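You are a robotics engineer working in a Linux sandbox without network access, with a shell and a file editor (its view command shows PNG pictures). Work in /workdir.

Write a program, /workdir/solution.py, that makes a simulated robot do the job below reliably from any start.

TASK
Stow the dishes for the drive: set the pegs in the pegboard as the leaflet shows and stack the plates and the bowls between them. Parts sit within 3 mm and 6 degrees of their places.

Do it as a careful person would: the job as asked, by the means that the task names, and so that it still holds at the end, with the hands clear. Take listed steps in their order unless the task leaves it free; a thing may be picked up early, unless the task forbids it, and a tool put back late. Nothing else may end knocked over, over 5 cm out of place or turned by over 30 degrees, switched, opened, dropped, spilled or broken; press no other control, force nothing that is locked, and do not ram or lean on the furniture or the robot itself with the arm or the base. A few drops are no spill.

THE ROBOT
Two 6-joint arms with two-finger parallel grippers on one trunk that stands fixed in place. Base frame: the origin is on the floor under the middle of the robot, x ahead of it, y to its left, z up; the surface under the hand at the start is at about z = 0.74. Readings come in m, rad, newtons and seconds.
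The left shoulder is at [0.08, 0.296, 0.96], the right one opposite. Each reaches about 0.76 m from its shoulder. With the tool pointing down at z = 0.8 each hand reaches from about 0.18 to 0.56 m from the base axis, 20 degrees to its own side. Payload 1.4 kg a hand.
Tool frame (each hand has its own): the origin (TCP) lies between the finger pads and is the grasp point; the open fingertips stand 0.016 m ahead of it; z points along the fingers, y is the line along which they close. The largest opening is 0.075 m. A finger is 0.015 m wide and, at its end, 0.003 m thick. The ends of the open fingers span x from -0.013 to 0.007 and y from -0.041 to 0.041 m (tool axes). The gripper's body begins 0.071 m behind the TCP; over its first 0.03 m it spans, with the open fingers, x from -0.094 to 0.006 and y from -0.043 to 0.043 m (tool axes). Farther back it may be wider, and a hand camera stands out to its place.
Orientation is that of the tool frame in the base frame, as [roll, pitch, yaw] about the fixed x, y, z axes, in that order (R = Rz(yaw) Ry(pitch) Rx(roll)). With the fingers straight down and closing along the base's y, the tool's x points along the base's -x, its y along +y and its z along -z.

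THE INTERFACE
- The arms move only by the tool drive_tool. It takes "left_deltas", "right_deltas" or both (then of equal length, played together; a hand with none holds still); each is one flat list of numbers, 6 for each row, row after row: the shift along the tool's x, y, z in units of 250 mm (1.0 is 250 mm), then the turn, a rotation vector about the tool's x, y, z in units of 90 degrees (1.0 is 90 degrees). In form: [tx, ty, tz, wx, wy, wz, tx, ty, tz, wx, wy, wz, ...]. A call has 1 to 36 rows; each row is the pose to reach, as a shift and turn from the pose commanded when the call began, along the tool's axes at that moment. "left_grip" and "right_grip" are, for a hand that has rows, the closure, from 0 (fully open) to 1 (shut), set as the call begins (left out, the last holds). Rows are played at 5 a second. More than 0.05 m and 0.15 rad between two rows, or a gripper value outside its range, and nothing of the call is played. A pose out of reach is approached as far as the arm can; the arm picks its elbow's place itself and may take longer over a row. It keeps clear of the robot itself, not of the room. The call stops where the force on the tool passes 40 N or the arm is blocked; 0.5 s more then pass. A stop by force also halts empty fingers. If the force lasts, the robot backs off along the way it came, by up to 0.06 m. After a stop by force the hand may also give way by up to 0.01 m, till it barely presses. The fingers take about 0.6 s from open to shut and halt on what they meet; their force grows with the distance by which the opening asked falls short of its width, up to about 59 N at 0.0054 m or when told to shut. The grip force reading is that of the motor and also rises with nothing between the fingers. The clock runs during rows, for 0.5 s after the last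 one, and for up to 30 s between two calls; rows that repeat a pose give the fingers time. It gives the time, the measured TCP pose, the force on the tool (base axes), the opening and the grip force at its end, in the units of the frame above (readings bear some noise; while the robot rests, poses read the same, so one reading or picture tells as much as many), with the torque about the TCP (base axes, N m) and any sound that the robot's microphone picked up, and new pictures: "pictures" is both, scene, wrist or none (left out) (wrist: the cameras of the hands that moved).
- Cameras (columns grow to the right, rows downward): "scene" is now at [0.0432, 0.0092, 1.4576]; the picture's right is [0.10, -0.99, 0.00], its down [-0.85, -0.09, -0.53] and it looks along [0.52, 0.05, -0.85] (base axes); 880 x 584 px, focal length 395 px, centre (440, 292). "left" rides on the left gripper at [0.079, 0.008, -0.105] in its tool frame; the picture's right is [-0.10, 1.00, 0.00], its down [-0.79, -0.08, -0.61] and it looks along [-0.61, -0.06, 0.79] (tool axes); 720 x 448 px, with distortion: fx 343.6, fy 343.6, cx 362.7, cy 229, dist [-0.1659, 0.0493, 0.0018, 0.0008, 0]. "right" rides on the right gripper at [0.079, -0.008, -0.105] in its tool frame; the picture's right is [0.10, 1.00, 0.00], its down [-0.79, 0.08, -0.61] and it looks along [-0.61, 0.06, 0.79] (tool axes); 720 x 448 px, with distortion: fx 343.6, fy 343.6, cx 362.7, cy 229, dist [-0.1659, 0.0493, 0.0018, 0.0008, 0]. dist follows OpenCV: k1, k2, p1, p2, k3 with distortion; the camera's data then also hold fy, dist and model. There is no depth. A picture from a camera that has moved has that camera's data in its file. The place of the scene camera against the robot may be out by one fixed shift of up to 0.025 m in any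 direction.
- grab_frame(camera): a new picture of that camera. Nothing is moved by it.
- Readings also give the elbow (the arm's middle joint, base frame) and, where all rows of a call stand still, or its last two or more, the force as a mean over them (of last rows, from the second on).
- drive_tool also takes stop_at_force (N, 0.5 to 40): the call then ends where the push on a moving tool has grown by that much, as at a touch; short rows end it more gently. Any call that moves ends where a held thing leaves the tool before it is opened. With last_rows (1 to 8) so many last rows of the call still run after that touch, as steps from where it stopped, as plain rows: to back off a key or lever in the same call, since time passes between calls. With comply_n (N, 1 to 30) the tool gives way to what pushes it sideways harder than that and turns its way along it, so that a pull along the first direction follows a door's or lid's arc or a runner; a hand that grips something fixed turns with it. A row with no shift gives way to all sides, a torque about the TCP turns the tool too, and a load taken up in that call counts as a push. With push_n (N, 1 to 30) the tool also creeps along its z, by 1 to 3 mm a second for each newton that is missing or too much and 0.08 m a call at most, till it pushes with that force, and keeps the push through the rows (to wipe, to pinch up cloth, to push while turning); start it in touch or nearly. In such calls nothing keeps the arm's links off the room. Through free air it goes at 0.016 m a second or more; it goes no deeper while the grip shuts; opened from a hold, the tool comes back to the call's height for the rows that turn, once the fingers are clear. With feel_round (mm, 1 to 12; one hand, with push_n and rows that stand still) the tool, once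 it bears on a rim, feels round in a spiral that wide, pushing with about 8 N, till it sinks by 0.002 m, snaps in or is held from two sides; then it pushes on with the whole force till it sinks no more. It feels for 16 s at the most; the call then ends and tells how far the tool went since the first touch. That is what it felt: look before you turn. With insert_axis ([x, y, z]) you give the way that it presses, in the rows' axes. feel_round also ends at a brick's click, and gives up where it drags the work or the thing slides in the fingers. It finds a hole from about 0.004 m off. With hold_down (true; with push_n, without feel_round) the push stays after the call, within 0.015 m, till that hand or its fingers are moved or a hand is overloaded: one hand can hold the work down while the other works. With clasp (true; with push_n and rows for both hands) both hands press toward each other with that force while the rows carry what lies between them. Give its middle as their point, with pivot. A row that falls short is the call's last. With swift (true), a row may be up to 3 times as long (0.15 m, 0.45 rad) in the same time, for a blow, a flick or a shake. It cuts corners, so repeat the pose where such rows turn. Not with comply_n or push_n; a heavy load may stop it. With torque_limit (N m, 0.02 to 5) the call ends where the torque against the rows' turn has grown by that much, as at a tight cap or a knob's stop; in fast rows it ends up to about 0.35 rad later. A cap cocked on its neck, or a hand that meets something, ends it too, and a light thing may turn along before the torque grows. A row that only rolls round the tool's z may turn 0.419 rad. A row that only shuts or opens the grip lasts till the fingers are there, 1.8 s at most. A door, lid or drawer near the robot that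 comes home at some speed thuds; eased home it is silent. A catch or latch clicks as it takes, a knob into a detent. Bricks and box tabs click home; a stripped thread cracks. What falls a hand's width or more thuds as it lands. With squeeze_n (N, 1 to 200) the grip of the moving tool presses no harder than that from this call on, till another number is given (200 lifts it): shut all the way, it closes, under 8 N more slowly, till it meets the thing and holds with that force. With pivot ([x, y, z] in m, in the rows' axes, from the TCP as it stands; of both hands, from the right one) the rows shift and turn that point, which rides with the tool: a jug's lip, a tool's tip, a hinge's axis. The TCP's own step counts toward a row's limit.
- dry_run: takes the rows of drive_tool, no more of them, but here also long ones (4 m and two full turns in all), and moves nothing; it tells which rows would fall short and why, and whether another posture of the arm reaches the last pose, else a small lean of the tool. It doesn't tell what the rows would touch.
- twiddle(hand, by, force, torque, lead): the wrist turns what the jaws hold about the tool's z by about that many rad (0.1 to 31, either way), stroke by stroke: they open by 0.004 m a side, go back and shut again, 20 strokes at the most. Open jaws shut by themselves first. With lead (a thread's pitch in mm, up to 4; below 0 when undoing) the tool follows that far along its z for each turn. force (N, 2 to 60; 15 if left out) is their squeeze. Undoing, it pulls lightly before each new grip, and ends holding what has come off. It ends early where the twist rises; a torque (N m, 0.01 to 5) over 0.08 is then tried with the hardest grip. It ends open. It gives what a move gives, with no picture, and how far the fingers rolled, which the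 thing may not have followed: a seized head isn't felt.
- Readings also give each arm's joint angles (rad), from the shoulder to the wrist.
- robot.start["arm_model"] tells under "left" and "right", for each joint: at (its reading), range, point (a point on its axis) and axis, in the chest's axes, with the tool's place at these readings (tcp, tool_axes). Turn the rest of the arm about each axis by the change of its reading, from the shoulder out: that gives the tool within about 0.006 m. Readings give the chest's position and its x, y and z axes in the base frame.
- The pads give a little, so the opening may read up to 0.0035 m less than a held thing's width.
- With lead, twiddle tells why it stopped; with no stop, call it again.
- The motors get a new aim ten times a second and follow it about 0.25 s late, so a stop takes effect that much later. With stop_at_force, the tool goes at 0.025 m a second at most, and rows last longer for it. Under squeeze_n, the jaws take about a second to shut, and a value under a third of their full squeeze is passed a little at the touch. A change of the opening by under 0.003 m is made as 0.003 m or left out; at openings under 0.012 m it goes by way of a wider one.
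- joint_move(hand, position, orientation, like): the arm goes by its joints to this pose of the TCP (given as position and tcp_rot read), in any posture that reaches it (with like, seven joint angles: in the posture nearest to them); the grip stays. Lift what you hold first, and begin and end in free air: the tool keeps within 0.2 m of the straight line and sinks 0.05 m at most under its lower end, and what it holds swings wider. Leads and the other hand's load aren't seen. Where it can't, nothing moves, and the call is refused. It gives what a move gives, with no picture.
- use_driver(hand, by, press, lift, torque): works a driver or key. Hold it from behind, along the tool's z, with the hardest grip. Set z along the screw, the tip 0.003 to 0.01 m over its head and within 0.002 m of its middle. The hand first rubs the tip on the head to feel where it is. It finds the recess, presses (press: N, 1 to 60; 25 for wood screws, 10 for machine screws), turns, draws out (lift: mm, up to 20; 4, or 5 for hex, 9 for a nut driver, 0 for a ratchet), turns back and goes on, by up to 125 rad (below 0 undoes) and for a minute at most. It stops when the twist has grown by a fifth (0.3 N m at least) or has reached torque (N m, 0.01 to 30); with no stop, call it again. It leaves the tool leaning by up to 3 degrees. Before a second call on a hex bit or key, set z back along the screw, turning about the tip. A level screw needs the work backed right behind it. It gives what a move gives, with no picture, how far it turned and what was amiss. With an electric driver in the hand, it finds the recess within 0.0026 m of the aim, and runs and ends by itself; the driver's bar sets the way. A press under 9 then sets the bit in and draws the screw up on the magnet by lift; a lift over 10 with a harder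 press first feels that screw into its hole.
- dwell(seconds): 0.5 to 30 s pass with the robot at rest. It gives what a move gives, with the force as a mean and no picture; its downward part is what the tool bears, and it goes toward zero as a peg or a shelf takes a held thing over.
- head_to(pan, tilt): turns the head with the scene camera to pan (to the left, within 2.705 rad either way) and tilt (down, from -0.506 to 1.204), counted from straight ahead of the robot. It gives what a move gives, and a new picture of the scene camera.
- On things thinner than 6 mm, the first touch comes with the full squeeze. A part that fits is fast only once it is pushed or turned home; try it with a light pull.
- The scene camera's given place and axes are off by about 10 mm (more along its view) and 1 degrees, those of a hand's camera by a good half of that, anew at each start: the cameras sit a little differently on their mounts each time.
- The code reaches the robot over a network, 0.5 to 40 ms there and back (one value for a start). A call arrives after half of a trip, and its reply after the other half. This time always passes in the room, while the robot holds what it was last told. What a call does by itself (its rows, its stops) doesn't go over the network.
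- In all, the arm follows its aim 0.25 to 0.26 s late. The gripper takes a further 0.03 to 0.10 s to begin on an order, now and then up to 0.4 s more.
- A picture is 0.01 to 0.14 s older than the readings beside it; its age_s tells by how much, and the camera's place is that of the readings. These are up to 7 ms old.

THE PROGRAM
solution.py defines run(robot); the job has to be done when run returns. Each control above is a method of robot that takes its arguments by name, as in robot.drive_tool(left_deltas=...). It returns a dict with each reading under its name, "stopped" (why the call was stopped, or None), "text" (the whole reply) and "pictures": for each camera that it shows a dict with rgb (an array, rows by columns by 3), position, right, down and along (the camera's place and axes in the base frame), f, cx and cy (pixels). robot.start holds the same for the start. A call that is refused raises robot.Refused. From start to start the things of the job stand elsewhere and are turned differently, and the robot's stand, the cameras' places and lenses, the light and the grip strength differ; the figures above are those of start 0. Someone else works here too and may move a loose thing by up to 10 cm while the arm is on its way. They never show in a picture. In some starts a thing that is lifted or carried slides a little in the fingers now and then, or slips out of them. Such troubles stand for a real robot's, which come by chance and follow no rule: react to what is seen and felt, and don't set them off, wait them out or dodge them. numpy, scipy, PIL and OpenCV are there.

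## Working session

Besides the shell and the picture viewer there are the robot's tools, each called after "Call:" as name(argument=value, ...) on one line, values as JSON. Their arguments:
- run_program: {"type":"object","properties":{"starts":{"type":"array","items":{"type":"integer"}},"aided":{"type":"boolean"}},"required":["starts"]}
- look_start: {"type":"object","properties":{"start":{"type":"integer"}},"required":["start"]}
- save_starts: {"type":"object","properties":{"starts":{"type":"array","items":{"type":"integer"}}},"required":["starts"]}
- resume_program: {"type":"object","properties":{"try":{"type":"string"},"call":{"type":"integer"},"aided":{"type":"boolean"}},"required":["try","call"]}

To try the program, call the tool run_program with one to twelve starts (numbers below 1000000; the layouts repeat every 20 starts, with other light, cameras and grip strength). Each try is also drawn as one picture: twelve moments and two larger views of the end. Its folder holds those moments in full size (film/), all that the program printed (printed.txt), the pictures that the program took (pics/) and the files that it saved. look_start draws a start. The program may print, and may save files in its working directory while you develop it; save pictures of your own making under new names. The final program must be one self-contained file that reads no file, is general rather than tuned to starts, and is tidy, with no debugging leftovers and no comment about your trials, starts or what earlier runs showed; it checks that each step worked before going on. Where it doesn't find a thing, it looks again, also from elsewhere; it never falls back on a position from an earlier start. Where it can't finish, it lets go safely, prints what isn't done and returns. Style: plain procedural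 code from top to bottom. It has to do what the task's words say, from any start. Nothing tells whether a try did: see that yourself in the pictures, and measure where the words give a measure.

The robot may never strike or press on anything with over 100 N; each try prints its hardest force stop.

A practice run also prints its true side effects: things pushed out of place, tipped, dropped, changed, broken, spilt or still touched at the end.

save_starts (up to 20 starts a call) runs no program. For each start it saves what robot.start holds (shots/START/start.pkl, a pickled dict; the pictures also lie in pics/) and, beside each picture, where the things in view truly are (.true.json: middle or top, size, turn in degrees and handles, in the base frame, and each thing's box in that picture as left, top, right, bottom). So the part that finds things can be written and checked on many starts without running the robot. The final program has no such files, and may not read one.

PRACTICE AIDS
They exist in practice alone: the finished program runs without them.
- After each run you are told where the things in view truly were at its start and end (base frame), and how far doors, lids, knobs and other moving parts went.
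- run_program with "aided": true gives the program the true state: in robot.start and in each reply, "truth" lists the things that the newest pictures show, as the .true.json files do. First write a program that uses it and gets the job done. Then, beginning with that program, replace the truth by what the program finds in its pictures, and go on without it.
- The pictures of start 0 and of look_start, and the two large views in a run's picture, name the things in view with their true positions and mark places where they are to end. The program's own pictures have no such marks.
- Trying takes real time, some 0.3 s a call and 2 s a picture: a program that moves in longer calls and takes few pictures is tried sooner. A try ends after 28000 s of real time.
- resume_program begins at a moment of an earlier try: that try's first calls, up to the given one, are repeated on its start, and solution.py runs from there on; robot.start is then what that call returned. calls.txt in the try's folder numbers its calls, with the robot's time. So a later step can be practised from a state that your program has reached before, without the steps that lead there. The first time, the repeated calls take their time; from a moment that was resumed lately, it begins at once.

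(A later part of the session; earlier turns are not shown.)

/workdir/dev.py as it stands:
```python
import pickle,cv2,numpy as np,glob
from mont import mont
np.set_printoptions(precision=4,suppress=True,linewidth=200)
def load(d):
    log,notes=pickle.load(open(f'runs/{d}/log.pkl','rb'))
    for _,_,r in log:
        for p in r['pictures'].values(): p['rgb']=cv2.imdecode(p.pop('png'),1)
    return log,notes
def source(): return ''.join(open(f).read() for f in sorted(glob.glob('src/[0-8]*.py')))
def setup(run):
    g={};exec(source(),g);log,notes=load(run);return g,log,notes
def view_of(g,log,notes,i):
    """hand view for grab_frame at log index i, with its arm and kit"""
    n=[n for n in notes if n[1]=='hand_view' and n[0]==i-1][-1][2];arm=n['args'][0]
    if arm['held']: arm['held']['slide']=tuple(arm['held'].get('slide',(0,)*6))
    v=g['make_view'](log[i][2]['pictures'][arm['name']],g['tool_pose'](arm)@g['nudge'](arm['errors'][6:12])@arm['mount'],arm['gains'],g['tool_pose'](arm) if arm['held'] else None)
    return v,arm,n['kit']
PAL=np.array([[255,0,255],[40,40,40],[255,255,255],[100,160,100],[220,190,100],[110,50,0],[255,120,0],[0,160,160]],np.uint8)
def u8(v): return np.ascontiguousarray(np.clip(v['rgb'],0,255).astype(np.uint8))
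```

```bash
cd /workdir && ls && python3 ev.py 033 2>&1 | tail -40
```

```text
a1.py
a10.py
a11.py
a12.py
a2.py
a3.py
a4.py
a5.py
a6.py
a7.py
a8.py
a9.py
b1.py
b2.py
b3.py
b4.py
b5.py
b6.py
b7.py
body.py
body2.py
body3.py
calls.py
checks.py
checkshow.py
clear.py
cmp.py
dev.py
disherr.py
dishes.sh
drift.py
e1.py
ed.py
emb.py
ev.py
exp
f1.py
f2.py
fall1.py
fitshow.py
h1.py
h2.py
heldstat.py
holdtruth.py
holes.py
jumps.py
kin.py
kin2.py
kin3.py
kin4.py
lay.py
leaf.py
lenient.py
lint.py
mk.sh
mkviews.py
mont.py
old
oor.py
pecks.py
pegerr.py
pegwatch.py
pics
rel.py
rel2.py
rel3.py
rel4.py
res.py
res2.py
resm.py
runs
s1.py
shots
show.py
slides.py
slides2.py
slides3.py
slips.py
solution.py
src
start0
surveytest.py
surveytest2.py
tmp
tr.sh
tr2.py
viserr.py
visshow.py
z1.py
033_start125 pegs 8 max 1.1 z [769, 784] | 0.5@15 1.4@24 (0.9,0.3) | 1.3@24 0.9@34 1.1@44 (0.3,-0.2)
033_start126 pegs 8 max 0.5 z [769, 784] | 0.9@15 1.2@24 (0.9,-0.3) | 1.3@24 0.3@34 0.7@44 (0.3,-0.1)
033_start128 pegs 8 max 0.7 z [769, 784] | 0.8@15 0.5@24 (-0.2,0.4) | 0.7@24 0.7@34 0.9@44 (-0.2,-0.4)
033_start129 pegs 8 max 0.9 z [769, 784] | 0.1@15 0.1@24 (-0.0,0.1) | 1.3@24 0.9@34 0.9@44 (-0.6,-0.6)
033_start131 pegs 8 max 0.7 z [769, 784] | 1.2@15 1.2@24 (1.2,0.1) | 0.9@24 0.6@34 0.6@44 (0.5,0.1)
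033_start133 pegs 8 max 0.6 z [769, 784] | 1.5@15 0.2@24 (0.7,0.5) | 0.3@24 1.1@34 0.7@44 (0.0,-0.4)
033_start134 pegs 8 max 0.8 z [769, 784] | 0.9@15 0.6@24 (0.5,-0.2) | 0.2@24 1.3@34 0.2@44 (0.4,-0.1)
033_start135 pegs 8 max 0.7 z [769, 784] | 0.5@15 0.5@24 (0.3,0.4) | 0.5@24 0.7@34 0.8@44 (0.0,0.0)
033_start136 pegs 8 max 0.5 z [769, 784] | 1.3@15 0.4@24 (0.6,-0.2) | 0.2@24 0.8@34 0.9@44 (0.1,0.2)
033_start137 pegs 8 max 0.6 z [769, 784] | 0.8@15 0.6@24 (-0.0,-0.2) | 0.6@24 1.3@34 0.5@44 (-0.5,-0.3)
033_start138 pegs 8 max 0.8 z [769, 784] | 0.6@15 0.6@24 (0.5,-0.2) | 1.6@24 1.6@34 1.4@44 (-0.2,1.4)
033_start270 pegs 8 max 0.8 z [769, 784] | 0.2@15 0.2@24 (-0.2,0.1) | 1.4@24 0.1@34 0.1@44 (-0.3,0.4)
```

```bash
cd /workdir && wc -l src/*.py && cat src/[0-3]*.py
```

```text
   76 src/00_head.py
   87 src/05_geometry.py
   96 src/10_kinematics.py
  160 src/15_motion.py
   75 src/20_cameras.py
  117 src/25_board.py
  188 src/30_shapes.py
  180 src/40_plan.py
   28 src/50_travel.py
   62 src/55_survey.py
   71 src/60_calibration.py
  251 src/70_steps.py
   64 src/75_pull.py
   77 src/80_run.py
 1532 total
"""Stow the dishes: set the pegs as the leaflet shows, then stack the plates and bowls between them.

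The grid of holes in the pegboard is the yardstick for everything. Each arm calibrates its joints and
its camera against it, and every grasp and placing is guided and checked by the hand's camera.
"""
from itertools import permutations, product

import cv2
import numpy as np
from scipy.optimize import least_squares

# The kit (m, rad, N). The board's frame lies in the middle of its top, x away from the red stripe, y to the left.
# A peg's frame lies in its shoulder and a dish's in the middle of its white rim, both with z upward.
TABLE_Z = 0.74
BOARD_Z = 0.754
HOLDER_Z = 0.756
PITCH = 0.04
HOLE_RADIUS = 0.004
ROWS, COLUMNS = 4, 8
STRIPE_EDGES = (-0.086, -0.08)
BOARD_HALF = np.array([0.09, 0.165])
DRAG_RADIUS = 0.15
PEG_RADIUS = 0.01
PIN_LENGTH = 0.011
PEG_LENGTH = {"short": 0.042, "tall": 0.072}
DISH = {
    "plate": {"radius": 0.0714, "height": 0.0298, "nesting": 0.0092, "weight": 1.0, "count": 2, "pegs": "short"},
    "bowl": {"radius": 0.0501, "height": 0.0478, "nesting": 0.01, "weight": 0.5, "count": 3, "pegs": "tall"},
}
WALL_SLOPE = 0.44
ON_SIDE = np.pi / 2 - WALL_SLOPE

# The job. The leaflet's places are given as (row from the stripe, column from the right end).
PEG_NODES = {"short": [(3, 7), (3, 4), (0, 7), (0, 4)], "tall": [(3, 2), (2, 0), (1, 3), (0, 1)]}
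STACK_NODE = {"plate": (1.5, 5.5), "bowl": (1.5, 1.5)}
TOLERANCE = (0.003, np.radians(6))
SMALL_SHIFT = 0.044
TRIES = 12

# The six joints among the seven readings, and the three that make small corrections.
JOINTS = [0, 1, 3, 4, 5, 6]
CREEPING = [1, 3, 4]
# How far each joint trails its aim (rad): by friction, by friction that grows with the load, and by the load itself.
FRICTION = np.array([0.004, 0.0, 0.011, 0.011, 0.012, 0.013])
LOAD_FRICTION = np.array([0.0, 0.063, 0.02, 0.077, 0.2, 0.0])
DROOP = np.array([0.0, -0.01, -0.013, -0.03, -0.1, 0.0])
STIFFNESS = np.array([80.0, 80.0, 80.0, 10.0, 10.0, 10.0])
CREEP_STRIDE = np.array([0.008, 0.008, 0.008, 0.02, 0.02, 0.02])
EASY_REACH, UTMOST_REACH = 0.655, 0.69

# The hand, in the tool frame.
HAND_CENTRE = np.array([-0.04, 0.0, -0.12])
HAND_CAMERA = np.array([0.087, 0.0, -0.117])
FINGERTIP = np.array([0.0052, 0.002, 0.016])
FULL_OPENING = 0.075
# The arm's foot and the plate that it stands on, as cylinders (x, y, radius, top) from the arm's base.
TRUNK = np.array([[0.0, 0.0, 0.05, 0.007], [-10.0, 0.0, 10.09, -0.116]])

# An arm's errors are one vector with these parts, found from postures given as (height, yaw, tilt, roll).
JOINT_ERRORS, CAMERA_ERRORS, SAG_ERRORS, STAND_ERRORS = slice(0, 6), slice(6, 12), slice(12, 15), slice(15, 18)
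ERROR_SPREAD = np.array([0.03, 0.015, 0.015, 0.035, 0.03, 0.035, 0.005, 0.005, 0.005, 0.008, 0.008, 0.008,
                         0.01, 0.015, 0.03, 0.02, 0.02, 0.003])
LOOKING_POSTURES = [(0.95, 0, 0.15, 0), (0.91, 0.8, 0.1, -0.2), (0.89, 0.1, 0.5, 0), (0.9, -0.8, 0.1, 0.2),
                    (0.89, -0.2, -0.05, -0.25)]

UP = np.array([0.0, 0.0, 1.0])
OTHER, DARK, WHITE, TABLE, WOOD, BROWN, ORANGE, TEAL = range(8)
COLOUR = {"short": BROWN, "tall": WHITE, "plate": TEAL, "bowl": ORANGE}
NAME = {"short": "short peg", "tall": "tall peg", "plate": "plate", "bowl": "bowl"}
WOOD_RGB = np.array([170.0, 136.0, 89.0])


class Trouble(Exception):
    """A step did not work out."""


# ---------------------------------------------------------------- geometry

def turn(vector):
    return cv2.Rodrigues(np.array(vector, float))[0]


def turn_vector(matrix):
    axis = np.array([matrix[2, 1] - matrix[1, 2], matrix[0, 2] - matrix[2, 0], matrix[1, 0] - matrix[0, 1]]) / 2
    size = np.linalg.norm(axis)
    return axis * np.arctan2(size, (np.trace(matrix) - 1) / 2) / max(size, 1e-12)


def frame(position=(0, 0, 0), rotation=np.eye(3)):
    pose = np.eye(4)
    pose[:3, :3] = rotation
    pose[:3, 3] = position
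    return pose


def nudge(six):
    """The pose made of a shift and a rotation vector."""
    return frame(six[:3], turn(six[3:]))


def invert(pose):
    return frame(-pose[:3, :3].T @ pose[:3, 3], pose[:3, :3].T)


def apply(pose, points):
    return np.asarray(points, float) @ pose[:3, :3].T + pose[:3, 3]


def shifted(pose, shift):
    return frame(pose[:3, 3] + shift, pose[:3, :3])


def unit(vector):
    return vector / np.maximum(np.linalg.norm(vector, axis=-1, keepdims=True), 1e-12)


def tidy_rotation(matrix):
    left, _, right = np.linalg.svd(matrix)
    return left @ right


def heading(pose):
    return np.arctan2(pose[1, 0], pose[0, 0])


def spin(angle):
    return frame(rotation=turn(angle * UP))


def upright(pose, axis=UP):
    """The pose turned the shortest way until its z lies along the axis."""
    hinge = np.cross(pose[:3, 2], axis)
    return frame(pose[:3, 3], turn(unit(hinge) * np.arctan2(np.linalg.norm(hinge), pose[:3, 2] @ axis)) @ pose[:3, :3])


def aligned(pose, other):
    """The pose moved to where another is, and turned the shortest way until their z axes agree."""
    return frame(other[:3, 3], upright(pose, other[:3, 2])[:3, :3])


def lean(pose):
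    return np.arccos(np.clip(pose[2, 2], -1, 1))


def apart(pose, other):
    return np.linalg.norm(pose[:2, 3] - other[:2, 3])


def circle(radius, height=0.0, count=36):
    angles = np.arange(count) * 2 * np.pi / count
    return np.c_[radius * np.cos(angles), radius * np.sin(angles), np.full(count, height)]


def hand_pose(position, yaw, tilt, roll=0.0):
    """Fingers down, swung by tilt toward the direction yaw and by roll toward its left."""
    return frame(position, turn(yaw * UP) @ turn([roll, 0, 0]) @ turn([0, -tilt, 0]) @ np.diag([-1.0, 1.0, -1.0]))


def between(start, end, share):
    rotation = start[:3, :3] @ turn(share * turn_vector(start[:3, :3].T @ end[:3, :3]))
    return frame(start[:3, 3] + share * (end[:3, 3] - start[:3, 3]), rotation)


# ---------------------------------------------------------------- kinematics

def make_arm(robot, name):
    model = robot.start["arm_model"][name]
    chest = np.array(robot.start["chest position"])
    arm = {
        "robot": robot, "name": name, "side": 1 if name == "left" else -1,
        "zero": np.array(model["at"])[JOINTS], "range": np.array(model["range"])[JOINTS],
        "points": np.array(model["point"])[JOINTS] + chest, "axes": unit(np.array(model["axis"])[JOINTS]),
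        "tool": frame(model["tcp"] + chest, tidy_rotation(np.array(model["tool_axes"]).T)),
        "trim": np.zeros((2, 6)), "errors": np.zeros_like(ERROR_SPREAD), "sightings": [], "tips": None,
        "gains": np.ones(3), "held": None, "parked": False, "failed": [],
    }
    arm["range"] += [0.04, -0.04]
    arm["range"][2, 0] = 0.45
    read_arm(arm, robot.start)
    arm["aim"] = arm["q"]
    arm["mount"] = invert(forward(arm, arm["q"])[0]) @ camera_pose(robot.start["pictures"][name])
    return arm


def forward(arm, q):
    """Tool pose and Jacobian at the joint angles q."""
    chain, points, axes = np.eye(4), [], []
    for point, axis, angle in zip(arm["points"], arm["axes"], q - arm["zero"]):
        points.append(apply(chain, point))
        axes.append(chain[:3, :3] @ axis)
        rotation = turn(axis * angle)
        chain = chain @ frame(point - rotation @ point, rotation)
    pose, axes = chain @ arm["tool"], np.array(axes)
    return pose, np.vstack([np.cross(axes, pose[:3, 3] - np.array(points)).T, axes.T])


def weight_torques(pose, jacobian, point):
    """The torques on the joints of a weight of one newton at a point of the tool."""
    return -jacobian[2] - np.cross(jacobian[3:].T, pose[:3, :3] @ point)[:, 2]


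def true_forward(arm, q, errors=None):
    """As forward, with the calibrated errors: joint offsets, sag under gravity and the place of the stand."""
    errors = arm["errors"] if errors is None else errors
    load = weight_torques(*forward(arm, q), HAND_CENTRE)
    shoulder, elbow, wrist = errors[SAG_ERRORS] + [0.0, 0.02, 0.1]
    pose, jacobian = forward(arm, q + errors[JOINT_ERRORS] + load * [0, shoulder, elbow, wrist, wrist, 0])
    return shifted(pose, errors[STAND_ERRORS]), jacobian


def pose_error(goal, pose):
    return np.r_[goal[:3, 3] - pose[:3, 3], turn_vector(goal[:3, :3] @ pose[:3, :3].T)]


def inverse(arm, goal, q, model=true_forward):
    """Joint angles for a pose, starting from q, and how far they miss it."""
    scale = np.array([1, 1, 1, 0.2, 0.2, 0.2])
    for _ in range(25):
        pose, jacobian = model(arm, q)
        miss, jacobian = scale * pose_error(goal, pose), scale[:, None] * jacobian
        if np.linalg.norm(miss) < 5e-5:
            break
        step = np.linalg.solve(jacobian.T @ jacobian + 2e-5 * np.eye(6), jacobian.T @ miss)
        q = np.clip(q + step / max(1.0, np.abs(step).max() / 0.5), *arm["range"].T)
    return q, np.linalg.norm(miss)


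def read_arm(arm, reply):
    name = arm["name"]
    roll, pitch, yaw = reply[name + "_tcp_rot"]
    pose = frame(reply[name + "_position"], turn(yaw * UP) @ turn([0, pitch, 0]) @ turn([roll, 0, 0]))
    q = np.array(reply[name + "_joint angles"])[JOINTS]
    reached, jacobian = forward(arm, q)
    scale = np.array([5, 5, 5, 1, 1, 1.0])
    jacobian = scale[:, None] * jacobian
    arm["q"] = q + np.linalg.solve(jacobian.T @ jacobian + np.eye(6), jacobian.T @ (scale * pose_error(pose, reached)))
    arm["opening"] = reply[name + "_gripper_width"]


def tool_pose(arm):
    return true_forward(arm, arm["q"])[0]


def arm_base(arm):
    """The point on the arm's upright first axis at the shoulder's height."""
    return np.r_[arm["points"][0, :2], arm["points"][1, 2]] + arm["errors"][STAND_ERRORS]


def azimuth(arm, pose):
    x, y = pose[:2, 3] - arm_base(arm)[:2]
    return np.arctan2(y, x)


def point_jacobian(arm, point, q=None):
    """Where a point of the tool is, and how it moves with each joint."""
    pose, jacobian = true_forward(arm, arm["q"] if q is None else q)
    return apply(pose, point), jacobian[:3] + np.cross(jacobian[3:].T, pose[:3, :3] @ point).T


# ---------------------------------------------------------------- motion

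def leads(arm, q):
    """How far each joint's aim must lie from it to overcome friction and load: backward (row 0) and forward (row 1)."""
    pose, jacobian = forward(arm, q)
    load = weight_torques(pose, jacobian, HAND_CENTRE)
    middle = DROOP * load
    if arm["held"] and arm["held"]["kind"] in DISH:
        weight = DISH[arm["held"]["kind"]]["weight"]
        middle -= weight * weight_torques(pose, jacobian, arm["held"]["hold"][:3, 3]) / STIFFNESS
    return middle + np.outer([-1, 1], FRICTION + LOAD_FRICTION * np.abs(load))


def dead_band(arm, q):
    """The middle and the half width of the leads at which each joint stays put, as lately felt."""
    back, forth = leads(arm, q) + arm["trim"]
    return (forth + back) / 2, (forth - back) / 2


def feel_leads(arm, slid):
    """Joints that just slid to a stop trail their aims by exactly their leads."""
    usual = leads(arm, arm["q"])
    limit = 0.3 * (usual[1] - usual[0])
    felt = np.clip(arm["aim"] - arm["q"] - usual, -limit, limit)
    arm["trim"] = np.where(np.outer([-1, 1], slid) > 0.004, felt, arm["trim"])


def anchor(arm):
    """Command the arm's present pose outright, since rows count from a command that a stop of either arm alters."""
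    robot, name = arm["robot"], arm["name"]
    reply = robot.dwell(seconds=0.5)
    read_arm(arm, reply)
    arm["aim"] = arm["q"]
    read_arm(arm, robot.joint_move(hand=name, position=reply[name + "_position"], orientation=reply[name + "_tcp_rot"],
                                   like=reply[name + "_joint angles"]))


def play(arm, aims, rest=2, opening=None):
    """Send aims for the joints as rows."""
    name, origin = arm["name"], invert(forward(arm, arm["aim"])[0])
    rows = [np.eye(4)]
    for aim in aims:
        last, pose = rows[-1], origin @ forward(arm, aim)[0]
        gap = pose_error(pose, last)
        count = int(max(np.linalg.norm(gap[:3]) / 0.048, np.linalg.norm(gap[3:]) / 0.145)) + 1
        rows += [between(last, pose, (k + 1) / count) for k in range(count)]
    rows += [rows[-1]] * rest
    grip = {} if opening is None else {name + "_grip": float(1 - opening / FULL_OPENING)}
    arm["parked"] = False
    for first in range(1, len(rows), 36):
        part = [invert(rows[first - 1]) @ row for row in rows[first:first + 36]]
        deltas = [np.r_[row[:3, 3] / 0.25, turn_vector(row[:3, :3]) / (np.pi / 2)] for row in part]
        reply = arm["robot"].drive_tool(**{name + "_deltas": np.ravel(deltas).tolist()}, **grip)
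        read_arm(arm, reply)
        if reply["stopped"] or "out of reach" in reply["text"]:
            arm["aim"] = arm["q"]
            if not reply["stopped"]:
                anchor(arm)
            raise Trouble(f"the {name} arm was held up ({reply['stopped'] or 'out of reach'})")
    arm["aim"] = aims[-1]


def drive(arm, path, rest=2, opening=None, force=None):
    """Follow joint angles, with each joint's aim led by its dead band and by what it takes to exert a force."""
    arm["trim"] = np.zeros((2, 6))
    middle, band = dead_band(arm, arm["q"])
    aims, last, way, run_up = [], arm["q"], np.clip((arm["aim"] - arm["q"] - middle) / band, -1, 1), np.zeros(6)
    for q in path:
        step, (middle, band) = q - last, dead_band(arm, q)
        moves = np.abs(step) > 0.0005
        run_up = np.where(moves & (step * run_up < 0), 0.0, run_up) + step
        way = np.where(moves, np.sign(step), way)
        aims.append(q + middle + way * band + (0 if force is None else force @ forward(arm, q)[1][:3] / STIFFNESS))
        last = q
    play(arm, aims, rest, opening)
    if force is None:
        feel_leads(arm, (run_up + arm["q"] - last) * (np.abs(run_up) > 0.015))


def swing(arm, start, end, share):
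    """A pose between two others, on an arc round the arm's base."""
    angles = azimuth(arm, start), azimuth(arm, end)
    axis = frame(arm_base(arm))
    ends = [spin(-angle) @ invert(axis) @ pose for angle, pose in zip(angles, (start, end))]
    return axis @ spin(angles[0] + share * (angles[1] - angles[0])) @ between(*ends, share)


def move(arm, *legs, **options):
    """Go through legs of (pose, metres per row)."""
    q, pose, path = arm["q"], tool_pose(arm), []
    for goal, stride in legs:
        gap = pose_error(goal, pose)
        count = int(max(np.linalg.norm(gap[:3]) / stride, np.linalg.norm(gap[3:]) / (3.5 * stride))) + 1
        for k in range(count):
            q, miss = inverse(arm, swing(arm, pose, goal, (k + 1) / count), q)
            path.append(q)
        pose = goal
    if miss > 0.02:
        raise Trouble(f"a pose is out of the {arm['name']} arm's reach")
< truncated lines 374-560 >
...ixels."""
    def misses(x):
        return project(view, apply(prior @ nudge(x * spread), hole_places(nodes))) - pixels
    x = least_squares(lambda x: np.r_[misses(x).ravel() / 0.3, x], np.zeros(6), loss="soft_l1", max_nfev=30).x
    return prior @ nudge(x * spread), np.linalg.norm(misses(x), axis=1)


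def grow_lattice(view, pixels, seed, board, spread):
    """Match holes to an endless grid, outward from one of them."""
    points = on_plane(view, pixels, board)
    board = board @ frame(points[seed] - hole_places(nearest_nodes(points)[0][seed]))
    pose, distance = board, np.linalg.norm(points - points[seed], axis=1)
    for reach, slack in ((1.6, 0.012), (3.0, 0.01), (9.0, 0.008), (9.0, 0.003)):
        nodes, off = nearest_nodes(on_plane(view, pixels, pose))
        used = (distance < reach * PITCH) & (off < slack)
        if used.sum() < 3:
            return pose, nodes[:0], np.inf
        pose, errors = fit_holes(view, pixels[used], nodes[used], board, spread)
    return pose, nodes[used], np.median(errors)


def find_board(view, board, doubt=0.003, tilt_doubt=0.008):
    """The board's pose as this view shows it and the number of holes that vouch for it, or None."""
    pixels = find_holes(view, board)
    if len(pixels) < 4:
        return None, 0
    points = on_plane(view, pixels, board)
    steps = (points[:, None] - points[None]) @ [1, 1j, 0]
    neighbours = np.abs(np.abs(steps) / PITCH - 1) < 0.2
    if neighbours.sum() >= 12:
        twist = np.angle(np.sum(steps[neighbours] ** 4)) / 4
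        board = board @ nudge([0, 0, 0, 0, 0, twist * (abs(twist) > 0.05)])
    spread = np.array([doubt, doubt, 0.4 * tilt_doubt, tilt_doubt, tilt_doubt, 3 * doubt])
    seeds = np.argsort(-neighbours.sum(1), kind="stable")[:6:2]
    fits = [grow_lattice(view, pixels, seed, board, spread) for seed in seeds]
    pose, nodes, error = max(fits, key=lambda fit: len(fit[1]))
    if len(nodes) < 4 or error > 0.6:
        return None, 0
    inside = hole_places(np.mgrid[:ROWS, :COLUMNS].reshape(2, -1).T)
    beside = hole_places([(row, column) for row in range(ROWS) for column in (-1.2, COLUMNS + 0.2)]
                         + [(row, column) for row in (-1.4, ROWS + 0.2) for column in range(COLUMNS)])
    choices = []
    for shift in np.mgrid[-9:10, -9:10].reshape(2, -1).T:
        count = np.all((nodes >= shift) & (nodes < shift + [ROWS, COLUMNS]), axis=1).sum()
        if count < 0.5 * len(nodes):
            continue
        option = pose @ frame(np.r_[shift * PITCH, 0])
        astray = np.sum(classes_at(view, apply(option, inside)) == TABLE)
        astray += np.sum(classes_at(view, apply(option, beside)) == WOOD)
        choices.append((count - astray - 30 * np.linalg.norm(option[:2, 3] - board[:2, 3]), count, option))
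    if not choices:
        return None, 0
    _, count, pose = max(choices, key=lambda choice: choice[0])
    return pose, count


def level(pose, height):
    return frame([pose[0, 3], pose[1, 3], height], turn(heading(pose) * UP))


def white_balance(view, board):
    """The gains that give the board's wood its usual colour."""
    pixels = project(view, apply(board, hole_places(np.mgrid[:ROWS - 1, :COLUMNS - 1].reshape(2, -1).T + 0.5)))
    colours = sample(view["rgb"], pixels)[in_picture(view, pixels)]
    return WOOD_RGB / np.median(colours[colours[:, 0] > 0.7 * np.percentile(colours[:, 0], 80)], axis=0)


# ---------------------------------------------------------------- pegs and dishes in pictures

def peg_body(kind):
    length = PEG_LENGTH[kind]
    rings = (PEG_RADIUS, 0.0), (PEG_RADIUS, length - 0.007), (0.0086, length - 0.0031), (0.005, length)
    return np.concatenate([circle(radius, height) for radius, height in rings])


def across(view, pose, points, reach):
    """Pixels of closed lines on a body, their outward normals, and the picture's colours along them."""
    pixels = project(view, apply(pose, points))
    normals = unit((np.roll(pixels, -1, -2) - np.roll(pixels, 1, -2)) @ [[0, -1], [1, 0]])
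    normals *= np.sign(np.sum(normals * (pixels - pixels.mean(-2, keepdims=True)), axis=(-2, -1), keepdims=True))
    pixels, normals, steps = pixels.reshape(-1, 2), normals.reshape(-1, 2), np.arange(-2 * reach, 2 * reach + 1) / 2
    return pixels, normals, steps, sample(view["rgb"], pixels[:, None] + steps[:, None] * normals[:, None])


def best_steps(score, steps):
    """Where each row of scores peaks, finer than a step, and how high."""
    rows, best = np.arange(len(score)), np.clip(score.argmax(1), 1, len(steps) - 2)
    before, peak, after = (score[rows, best + k] for k in (-1, 0, 1))
    return steps[best] + np.clip(0.25 * (after - before) / np.maximum(2 * peak - before - after, 1e-6), -0.5, 0.5), peak


def trace_peg(view, pose, kind, reach):
    """Points on a peg's outline, the normals there, the edges that the picture shows for them and their weights."""
    body = peg_body(kind)
    local = apply(invert(view["pose"]) @ pose, body)
    flat = (local[:, :2] / local[:, 2:]).astype(np.float32)
    hull = cv2.convexHull(flat, returnPoints=False)[:, 0]
    hull = np.r_[hull, hull[0]]
    way = np.r_[0, np.cumsum(np.linalg.norm(np.diff(flat[hull], axis=0), axis=1))]
    points = np.transpose([np.interp(np.arange(120) * way[-1] / 120, way, axis) for axis in body[hull].T])
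    pixels, normals, steps, colours = across(view, pose, points, reach + 4)
    classes = classify(cv2.blur(colours, (3, 3)))
    hidden, dim = np.zeros(len(points), bool), np.full((len(points), 1), kind == "short")
    if view["grip"] is not None:
        # The pads cover a held peg's sides, and its head mirrors the dark fingers.
        eye, held = apply(invert(view["grip"]), view["pose"][:3, 3]), apply(invert(view["grip"]) @ pose, points)
        hidden = (np.cross(FINGERTIP + 0.002 * UP - eye, held - eye)[:, 1] < 0) & (np.abs(held[:, 1]) > 0.007)
        dim |= points[:, 2:] > PEG_LENGTH[kind] - 0.008
    own = ((classes == COLOUR[kind]) | dim & np.isin(classes, (DARK, BROWN))).astype(float)
    rise = colours[:, 9:-7] - colours[:, 7:-9]
    change = np.where(dim, 0.6 * rise.sum(2), np.linalg.norm(rise, axis=2))
    inside, outside = (own[:, :-16] + own[:, 3:-13]) / 2, (own[:, 13:-3] + own[:, 16:]) / 2
    steps = steps[8:-8]
    gate = cv2.blur(inside * (1 - 0.4 * outside), (7, 1)) * np.exp(-0.5 * (steps / reach) ** 2)
    rows, best = np.arange(len(gate)), (change * gate).argmax(1)
    near = np.abs(steps - steps[best, None]) <= 1.5
    light = colours ** 2
    offsets = best_steps(np.linalg.norm(light[:, 9:-7] - light[:, 7:-9], axis=2) * near, steps)[0]
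    weights = np.clip(change[rows, best] / 20, 0, 1) * (gate[rows, best] > 0.3) * in_picture(view, pixels)
    return [values[~hidden] for values in (points, normals, pixels + offsets[:, None] * normals, weights)]


def trace_rim(view, pose, kind, reach):
    """As trace_peg, for the white line round a dish."""
    points = circle(DISH[kind]["radius"], count=120)
    pixels, normals, steps, colours = across(view, pose, points, reach + 6)
    blue, own = colours.min(2), cv2.dilate((classify(colours) == COLOUR[kind]).astype(np.uint8), np.ones((1, 5)))
    ridge = cv2.blur(blue, (3, 1))[:, 12:-12] - np.maximum(blue[:, 4:-20], blue[:, 20:-4])
    steps = steps[12:-12]
    gate = np.maximum(own[:, 3:-21], 0.7 * own[:, 21:-3]) * np.exp(-0.5 * (steps / reach) ** 2)
    rows, best = np.arange(len(gate)), (ridge * gate).argmax(1)
    crest = np.clip(blue[:, 12:-12] - (blue[rows, best + 12] - 0.6 * ridge[rows, best])[:, None], 1e-6, None)
    crest *= np.abs(steps - steps[best, None]) <= 3
    offsets = crest @ steps / crest.sum(1)
    weights = np.clip((ridge * (gate > 0))[rows, best] / 30, 0, 1) * in_picture(view, pixels)
    return points, normals, pixels + offsets[:, None] * normals, weights


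def trace_board(view, pose, _, reach):
    """As trace_peg, for the board's holes and for its stripe, which is taken in pieces."""
    holes = hole_places(np.mgrid[:ROWS, :COLUMNS].reshape(2, -1).T)[:, None] + circle(HOLE_RADIUS, count=12)
    piece = np.array([(x, way * y, 0) for x, way in zip(STRIPE_EDGES, (1, -1)) for y in np.linspace(-0.02, 0.02, 6)])
    lines = np.r_[holes, [piece + [0, y, 0] for y in np.linspace(-0.12, 0.12, 7)]]
    pixels, normals, steps, colours = across(view, pose, lines, reach + 3)
    green, steps = colours[..., 1] + 3, steps[6:-6]
    contrast = np.log(green[:, 10:-2] / green[:, 2:-10]) * wooden(colours[:, 12:])
    rows, best = np.arange(len(green)), (contrast * np.exp(-0.5 * (steps / reach) ** 2)).argmax(1)
    near = np.abs(steps - steps[best, None]) <= 2
    offsets = best_steps((green[:, 7:-5] - green[:, 5:-7]) * near, steps)[0]
    weights = (np.clip(contrast[rows, best] / 0.4 - 0.5, 0, 1) * in_picture(view, pixels)).reshape(-1, 12)
    weights[len(holes):, [0, 5, 6, 11]] = 0
    weights *= weights.sum(1, keepdims=True) > 5
    return lines.reshape(-1, 3), normals, pixels + offsets[:, None] * normals, weights.ravel()


def fit_body(view, kind, start, prior, spread, reaches=(8, 4, 2, 2), pegs=()):
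    """Refine a body's pose from its edges and those of pegs set in it. Returns the pose and the share that agrees."""
    trace = trace_peg if kind in PEG_LENGTH else trace_rim if kind in DISH else trace_board
    pose = start
    for reach in reaches:
        traces = [trace(view, pose, kind, reach)]
        for spot, peg in pegs:
            points, normals, edges, weights = trace_peg({**view, "grip": None}, pose @ frame(spot), peg, reach)
            traces.append((points + spot, normals, edges, 0.3 * weights))
        points, normals, edges, weights = map(np.concatenate, zip(*traces))

        def misses(pose):
            return np.sum((project(view, apply(pose, points)) - edges) * normals, axis=1)

        for softness in (1.0, 0.5, 0.25):
            miss, off = misses(pose), pose_error(invert(prior) @ pose, np.eye(4))
            slopes = np.array([misses(prior @ nudge(off + step)) - miss for step in 1e-5 * np.eye(6)]).T / 1e-5 * spread
            trusted = slopes.T * weights / (1 + (miss / (softness * reach)) ** 2) ** 2
            step = np.linalg.solve(trusted @ slopes + np.eye(6), -trusted @ miss - off / spread)
            pose = prior @ nudge(off + step * spread)
    return pose, np.mean((np.abs(misses(pose)) < 1) & (weights > 0.25))


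def track_board(view, board, placed):
    """The board's pose where it is known to within some millimetres, from however little of it and its pegs shows."""
    spread = np.array([0.003, 0.003, 0.001, 0.004, 0.004, 0.005])
    pegs = [(spot, kind) for spot, kind in placed.items() if kind in PEG_LENGTH
            and in_picture(view, project(view, apply(board, spot + 0.03 * UP)))]
    starts = [board] + [board @ frame(shift) for shift in circle(0.005, count=6)]
    fits = [fit_body(view, "board", start, board, spread, (6, 3, 2), pegs) for start in starts]
    return max(fits, key=lambda fit: fit[1])[0]


def peg_scores(view, kind, feet, axes):
    """How well pegs with these shoulders and axes would fill patches of their colour, and no more."""
    feet, axes = np.broadcast_arrays(feet[:, None], axes[..., None, :])
    ray = unit(feet + 0.02 * axes - view["pose"][:3, 3])
    side = unit(np.cross(axes, ray))
    along = np.cross(ray, side)

    def share(marks):
        high, wide, beyond = np.array(marks).T[..., None]
        points = feet + (0.003 + high * (PEG_LENGTH[kind] - 0.011)) * axes + PEG_RADIUS * (wide * side + beyond * along)
        return np.mean(classes_at(view, points) == COLOUR[kind], axis=1)

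    heights = np.linspace(0, 1, 4)
    inside = [*product(heights, (-0.6, 0, 0.6), [0])] + 3 * [(0, 0, -0.45), (1, 0, 0.55)]
    outside = [*product(heights, (-1.45, 1.45), [0])] + 3 * [(0, 0, -1.4), (1, 0, 1.45)]
    return share(inside) - share(outside)


def dish_scores(view, kind, centres, rotation):
    """How well dishes with their rims round these centres would fill patches of their colour, and no more."""
    def share(*radii):
        ring = np.concatenate([circle(radius * DISH[kind]["radius"], count=16) for radius in radii]) @ rotation.T
        return np.mean(classes_at(view, centres[:, None] + ring) == COLOUR[kind], axis=1)
    return share(0.4, 0.7, 0.88) - share(1.12, 1.3)


def fit_fallen(view, kind, guess):
    """As fit_body, for a dish that may lie higher than guessed, aslant or on its side."""
    ray, spread = guess[:3, 3] - view["pose"][:3, 3], np.array([0.02, 0.02, 0.02, 0.2, 0.2, 1e-4])
    starts = [shifted(guess, ray * rise / ray[2]) @ frame(rotation=turn(tilt))
              for rise in (0, 0.02, 0.04) for tilt in (0 * UP, *circle(0.3, count=6))]
    if kind == "bowl":
        starts += [level(guess, guess[2, 3]) @ frame(rotation=turn(tilt)) for tilt in circle(ON_SIDE, count=16)]

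    def merit(fit):
        """A rim looks the same when tilted toward the camera or away, but the body behind it does not."""
        pose, agreement = fit
        body = classes_at(view, apply(pose, circle(0.022, 0.005 - DISH[kind]["height"]))) == COLOUR[kind]
        return agreement + 0.4 * body.mean() - 0.2 * min(lean(pose), 0.2 + abs(lean(pose) - ON_SIDE))

    fits = [fit_body(view, kind, start, start, spread, (10, 6, 3, 2, 1)) for start in starts]
    return max((fit for fit in fits if unit(ray) @ fit[0][:3, 2] < -0.3), key=merit, default=(guess, 0.0))


def find_things(view, kind, middle, reach):
    """Poses of the things of a kind that stand like a pose and within reach of it, the likeliest first."""
    step, rotation, close = 0.002 if kind in PEG_LENGTH else 0.004, middle[:3, :3], view["pose"][2, 3] < 1.25
    places = apply(middle, np.mgrid[-reach[0]:reach[0]:step, -reach[1]:reach[1]:step, :1].reshape(3, -1).T)
    if kind in PEG_LENGTH:
        places = places[classes_at(view, places + PEG_LENGTH[kind] / 2 * UP) == COLOUR[kind]]
        scores, width = peg_scores(view, kind, places, UP), 2 * PEG_RADIUS
    else:
        places = places[np.any(classes_at(view, places[:, None] + circle(0.025, count=4)) == COLOUR[kind], axis=1)]
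        scores, width = dish_scores(view, kind, places, rotation), 1.5 * DISH[kind]["radius"]
    found, spread = [], np.array([0.01, 0.01, 0.002, 0.01, 0.01, 1e-4])
    while len(scores) and scores.max() > 0.4 and len(found) < 12:
        distance = np.linalg.norm(places - places[scores.argmax()], axis=1)
        guess = frame(places[(distance < width / 3) & (scores > scores.max() - 0.05)].mean(0), rotation)
        pose, agreement = fit_body(view, kind, guess, guess, spread, (8, 4, 2, 2) if close else (3, 2, 1))
        if kind in DISH and agreement < 0.75:
            fallen, support = fit_fallen(view, kind, guess)
            pose, agreement = (fallen, support) if support > agreement + 0.1 else (pose, agreement)
        found.append((scores.max() + agreement, agreement, pose))
        scores[distance < width] = 0
    return [pose for _, agreement, pose in sorted(found, key=lambda find: -find[0]) if agreement > 0.35]
```

```bash
cd /workdir && sed -n 110,170p src/15_motion.py; cat src/20_cameras.py; sed -n 1,55p src/25_board.py
```

```text
def creep(arm, step, slack, tries=4, touching=False):
    """Turn the joints by a small step, urging each on till it is within its slack of it."""
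    goal = arm["q"] + step
    for again in range(tries):
        q, way, (middle, band) = arm["q"], np.sign(goal - arm["q"]), dead_band(arm, arm["q"])
        moves = (np.abs(goal - q) > slack) & (step != 0)
        if not moves.any():
            return
        urge = np.maximum((arm["aim"] - q - middle) * way + 0.1 * band * (again > 0), 0.9 * band)
        aim = np.where(moves, q + middle + way * urge, easy_aim(arm))
        count = int(np.max(np.abs(goal - q) * moves / CREEP_STRIDE)) + 1
        play(arm, [aim + moves * (goal - q) * (k + 1) / count for k in range(count)])
        if not touching:
            feel_leads(arm, arm["q"] - q)


def settle(arm, point, target, within, hold_height=False, **options):
    """Creep with the shoulder and the wrist until a point of the tool is at the target.

    With hold_height the shoulder waits, so that a later turn of it alone takes the point there.
    """
    place, jacobian = point_jacobian(arm, point)
    step = np.zeros(6)
    step[CREEPING] = np.clip(np.linalg.solve(jacobian[:, CREEPING], target - place), -0.1, 0.1)
    step[1] *= not hold_height
    creep(arm, step, within * np.array([1, 2, 1, 1, 1, 1]) / np.linalg.norm(jacobian + 1e-9, axis=0), **options)


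def lower(arm, point, height, **options):
    """Bring a point of the tool to a height, or lightly onto what is in its way, and return where it got to.

    The shoulder alone turns, which keeps the point on a known arc whatever the friction does.
    """
    place, jacobian = point_jacobian(arm, point)
    creep(arm, np.eye(6)[1] * (height - place[2]) / jacobian[2, 1], 0.0025 / abs(jacobian[2, 1]), **options)
    return point_jacobian(arm, point)[0][2]


def press(arm, point, force):
    """Lead the aims so that a point of the tool pushes with a force."""
    torque, (middle, band) = point_jacobian(arm, point)[1].T @ force, dead_band(arm, arm["q"])
    play(arm, [arm["q"] + middle + torque / STIFFNESS + band * np.sign(torque) * [0, 1, 1, 0, 0, 0]])


def set_fingers(arm, opening):
    """Ease the joints, then open or shut the fingers."""
    play(arm, [easy_aim(arm)], rest=1)
    arm["held"] = None
    play(arm, [easy_aim(arm)], rest=3, opening=opening)


# ---------------------------------------------------------------- cameras

def camera_pose(picture):
    return frame(picture["position"], tidy_rotation(np.c_[picture["right"], picture["down"], picture["along"]]))


def make_view(picture, pose, gains, grip=None):
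    lens = np.array([[picture["f"], 0, picture["cx"]], [0, picture.get("fy", picture["f"]), picture["cy"]], [0, 0, 1]])
    rgb = cv2.GaussianBlur((picture["rgb"] * gains).astype(np.float32), (0, 0), 0.6)
    bend = np.array(picture.get("dist", np.zeros(5)), float)
    return {"rgb": rgb, "classes": classify(rgb), "lens": lens, "bend": bend, "pose": pose, "grip": grip}


def hand_view(arm):
    picture = arm["robot"].grab_frame(camera=arm["name"])["pictures"][arm["name"]]
    tool = tool_pose(arm)
    camera = tool @ nudge(arm["errors"][CAMERA_ERRORS]) @ arm["mount"]
    return make_view(picture, camera, arm["gains"], tool if arm["held"] else None)


def project(view, points):
    """Pixels of points; those behind the camera land far outside the picture."""
    local = apply(invert(view["pose"]), points)
    flat = local[..., :2] / np.maximum(local[..., 2:], 1e-3)
    x, y = np.moveaxis(np.clip(flat, -5, 5), -1, 0)
    k1, k2, p1, p2, k3 = view["bend"]
    r2 = x * x + y * y
    gain = 1 + r2 * (k1 + r2 * (k2 + r2 * k3))
    u = x * gain + 2 * p1 * x * y + p2 * (r2 + 2 * x * x)
    v = y * gain + 2 * p2 * x * y + p1 * (r2 + 2 * y * y)
    return np.stack([u, v], -1) * np.diag(view["lens"])[:2] + view["lens"][:2, 2]


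def rays(view, pixels):
    pixels = np.asarray(pixels, float).reshape(-1, 1, 2)
    flat = cv2.undistortPointsIter(pixels, view["lens"], view["bend"], None, None, (cv2.TERM_CRITERIA_COUNT, 20, 0))
    return np.c_[flat[:, 0], np.ones(len(flat))] @ view["pose"][:3, :3].T


def on_plane(view, pixels, plane):
    """Where the pixels' rays meet the x-y plane of a frame, in that frame."""
    eye, directions = apply(invert(plane), view["pose"][:3, 3]), rays(view, pixels) @ plane[:3, :3]
    return eye + directions * eye[2] / np.maximum(-directions[:, 2:], 1e-3)


def in_picture(view, pixels, margin=3):
    height, width = view["rgb"].shape[:2]
    return np.all((pixels >= margin) & (pixels <= [width - 1 - margin, height - 1 - margin]), axis=-1)


def sample(image, pixels):
    """Interpolated values of an image at an array of pixels."""
    grid = np.asarray(pixels, np.float32).reshape(-1, pixels.shape[-2], 2)
    values = cv2.remap(image, grid[..., 0], grid[..., 1], cv2.INTER_LINEAR, borderMode=cv2.BORDER_REPLICATE)
    return values.reshape(pixels.shape[:-1] + image.shape[2:])


def classify(rgb):
    """The colour class of white-balanced pixels."""
    red, green, blue = np.moveaxis(rgb + 1, -1, 0)
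    warm, yellow = np.log(red / green), np.log(green / blue)
    lush = yellow - 1.6 * warm
    tests = [(warm < -0.25) & (green > 22), (warm > 0.55) & (red > 85), (warm > 0.22) & (lush < -0.1) & (red < 125),
             (warm > 0.13) & (yellow > 0.28) & (red > 70), (lush > 0.11) & (green > 40), red < 88, warm < 0.2]
    return np.select(tests, [TEAL, ORANGE, BROWN, WOOD, TABLE, DARK, WHITE], OTHER).astype(np.uint8)


def classes_at(view, points):
    """The colour classes in which points show; OTHER outside the picture."""
    pixels = project(view, points)
    inside = in_picture(view, pixels)
    columns, rows = np.moveaxis(np.round(pixels * inside[..., None]).astype(int), -1, 0)
    return np.where(inside, view["classes"][rows, columns], OTHER)


# ---------------------------------------------------------------- the board

def hole_places(nodes):
    nodes = np.asarray(nodes, float)
    return np.concatenate([(nodes - [(ROWS - 1) / 2, (COLUMNS - 1) / 2]) * PITCH, 0 * nodes[..., :1]], -1)


def nearest_nodes(points):
    exact = points[:, :2] / PITCH + [(ROWS - 1) / 2, (COLUMNS - 1) / 2]
    return np.round(exact), np.linalg.norm(exact - np.round(exact), axis=1) * PITCH


def wooden(rgb):
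    """Which colours could be the board's, in light or in shade."""
    red, green, blue = np.moveaxis(rgb, -1, 0)
    return (red > np.maximum(1.35 * blue, 38)) & (np.abs(green / (red + 1) - 0.775) < 0.175)


def find_holes(view, board):
    """Pixels of the dark spots in wood that would be as large as a hole if they lay at the board's height."""
    rgb = view["rgb"]
    span = 41 if view["pose"][2, 3] < 1.25 else 11
    ratio = rgb[..., 0] / np.maximum(cv2.morphologyEx(rgb[..., 0], cv2.MORPH_CLOSE, np.ones((span, span))), 1)
    _, labels, boxes, _ = cv2.connectedComponentsWithStats((ratio < (0.55 if span > 11 else 0.8)).astype(np.uint8))
    wood, spots = wooden(rgb), []
    for label, (x, y, width, height, area) in enumerate(boxes):
        corners = np.array([[x, y], [x + width - 1, y + height - 1]])
        if area < 3 or max(width, height) > span or not in_picture(view, corners, 3).all():
            continue
        window = np.s_[y - 3:y + height + 3, x - 3:x + width + 3]
        spot = (labels[window] == label).astype(np.uint8)
        near = cv2.dilate(spot, np.ones((3, 3))) > 0
        ring = (cv2.dilate(spot, np.ones((7, 7))) > 0) & ~near
        if wood[window][ring].mean() < 0.93:
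            continue
        red = rgb[window][..., 0]
        darkness = np.clip((0.85 - red / np.median(red[ring])) / 0.4, 0, 1) * near
        moments = cv2.moments(darkness.astype(np.float32))
        mass = moments["m00"]
        if mass > 1.5:
            spots.append([x - 3 + moments["m10"] / mass, y - 3 + moments["m01"] / mass, mass])
    if not spots:
        return np.zeros((0, 2))
    spots = np.array(spots)
    middle, right, below = (on_plane(view, spots[:, :2] + step, board) for step in ([0, 0], [1, 0], [0, 1]))
    size = np.sqrt(spots[:, 2] * np.abs(np.cross(right - middle, below - middle)[:, 2]) / np.pi) / HOLE_RADIUS
    return spots[(size > (0.7 if span > 11 else 0.4)) & (size < 1.35), :2]


def fit_holes(view, pixels, nodes, prior, spread):
    """The board's pose near a prior that best explains the holes, and each hole's error in pixels."""
    def misses(x):
        return project(view, apply(prior @ nudge(x * spread), hole_places(nodes))) - pixels
    x = least_squares(lambda x: np.r_[misses(x).ravel() / 0.3, x], np.zeros(6), loss="soft_l1", max_nfev=30).x
    return prior @ nudge(x * spread), np.linalg.norm(misses(x), axis=1)
```

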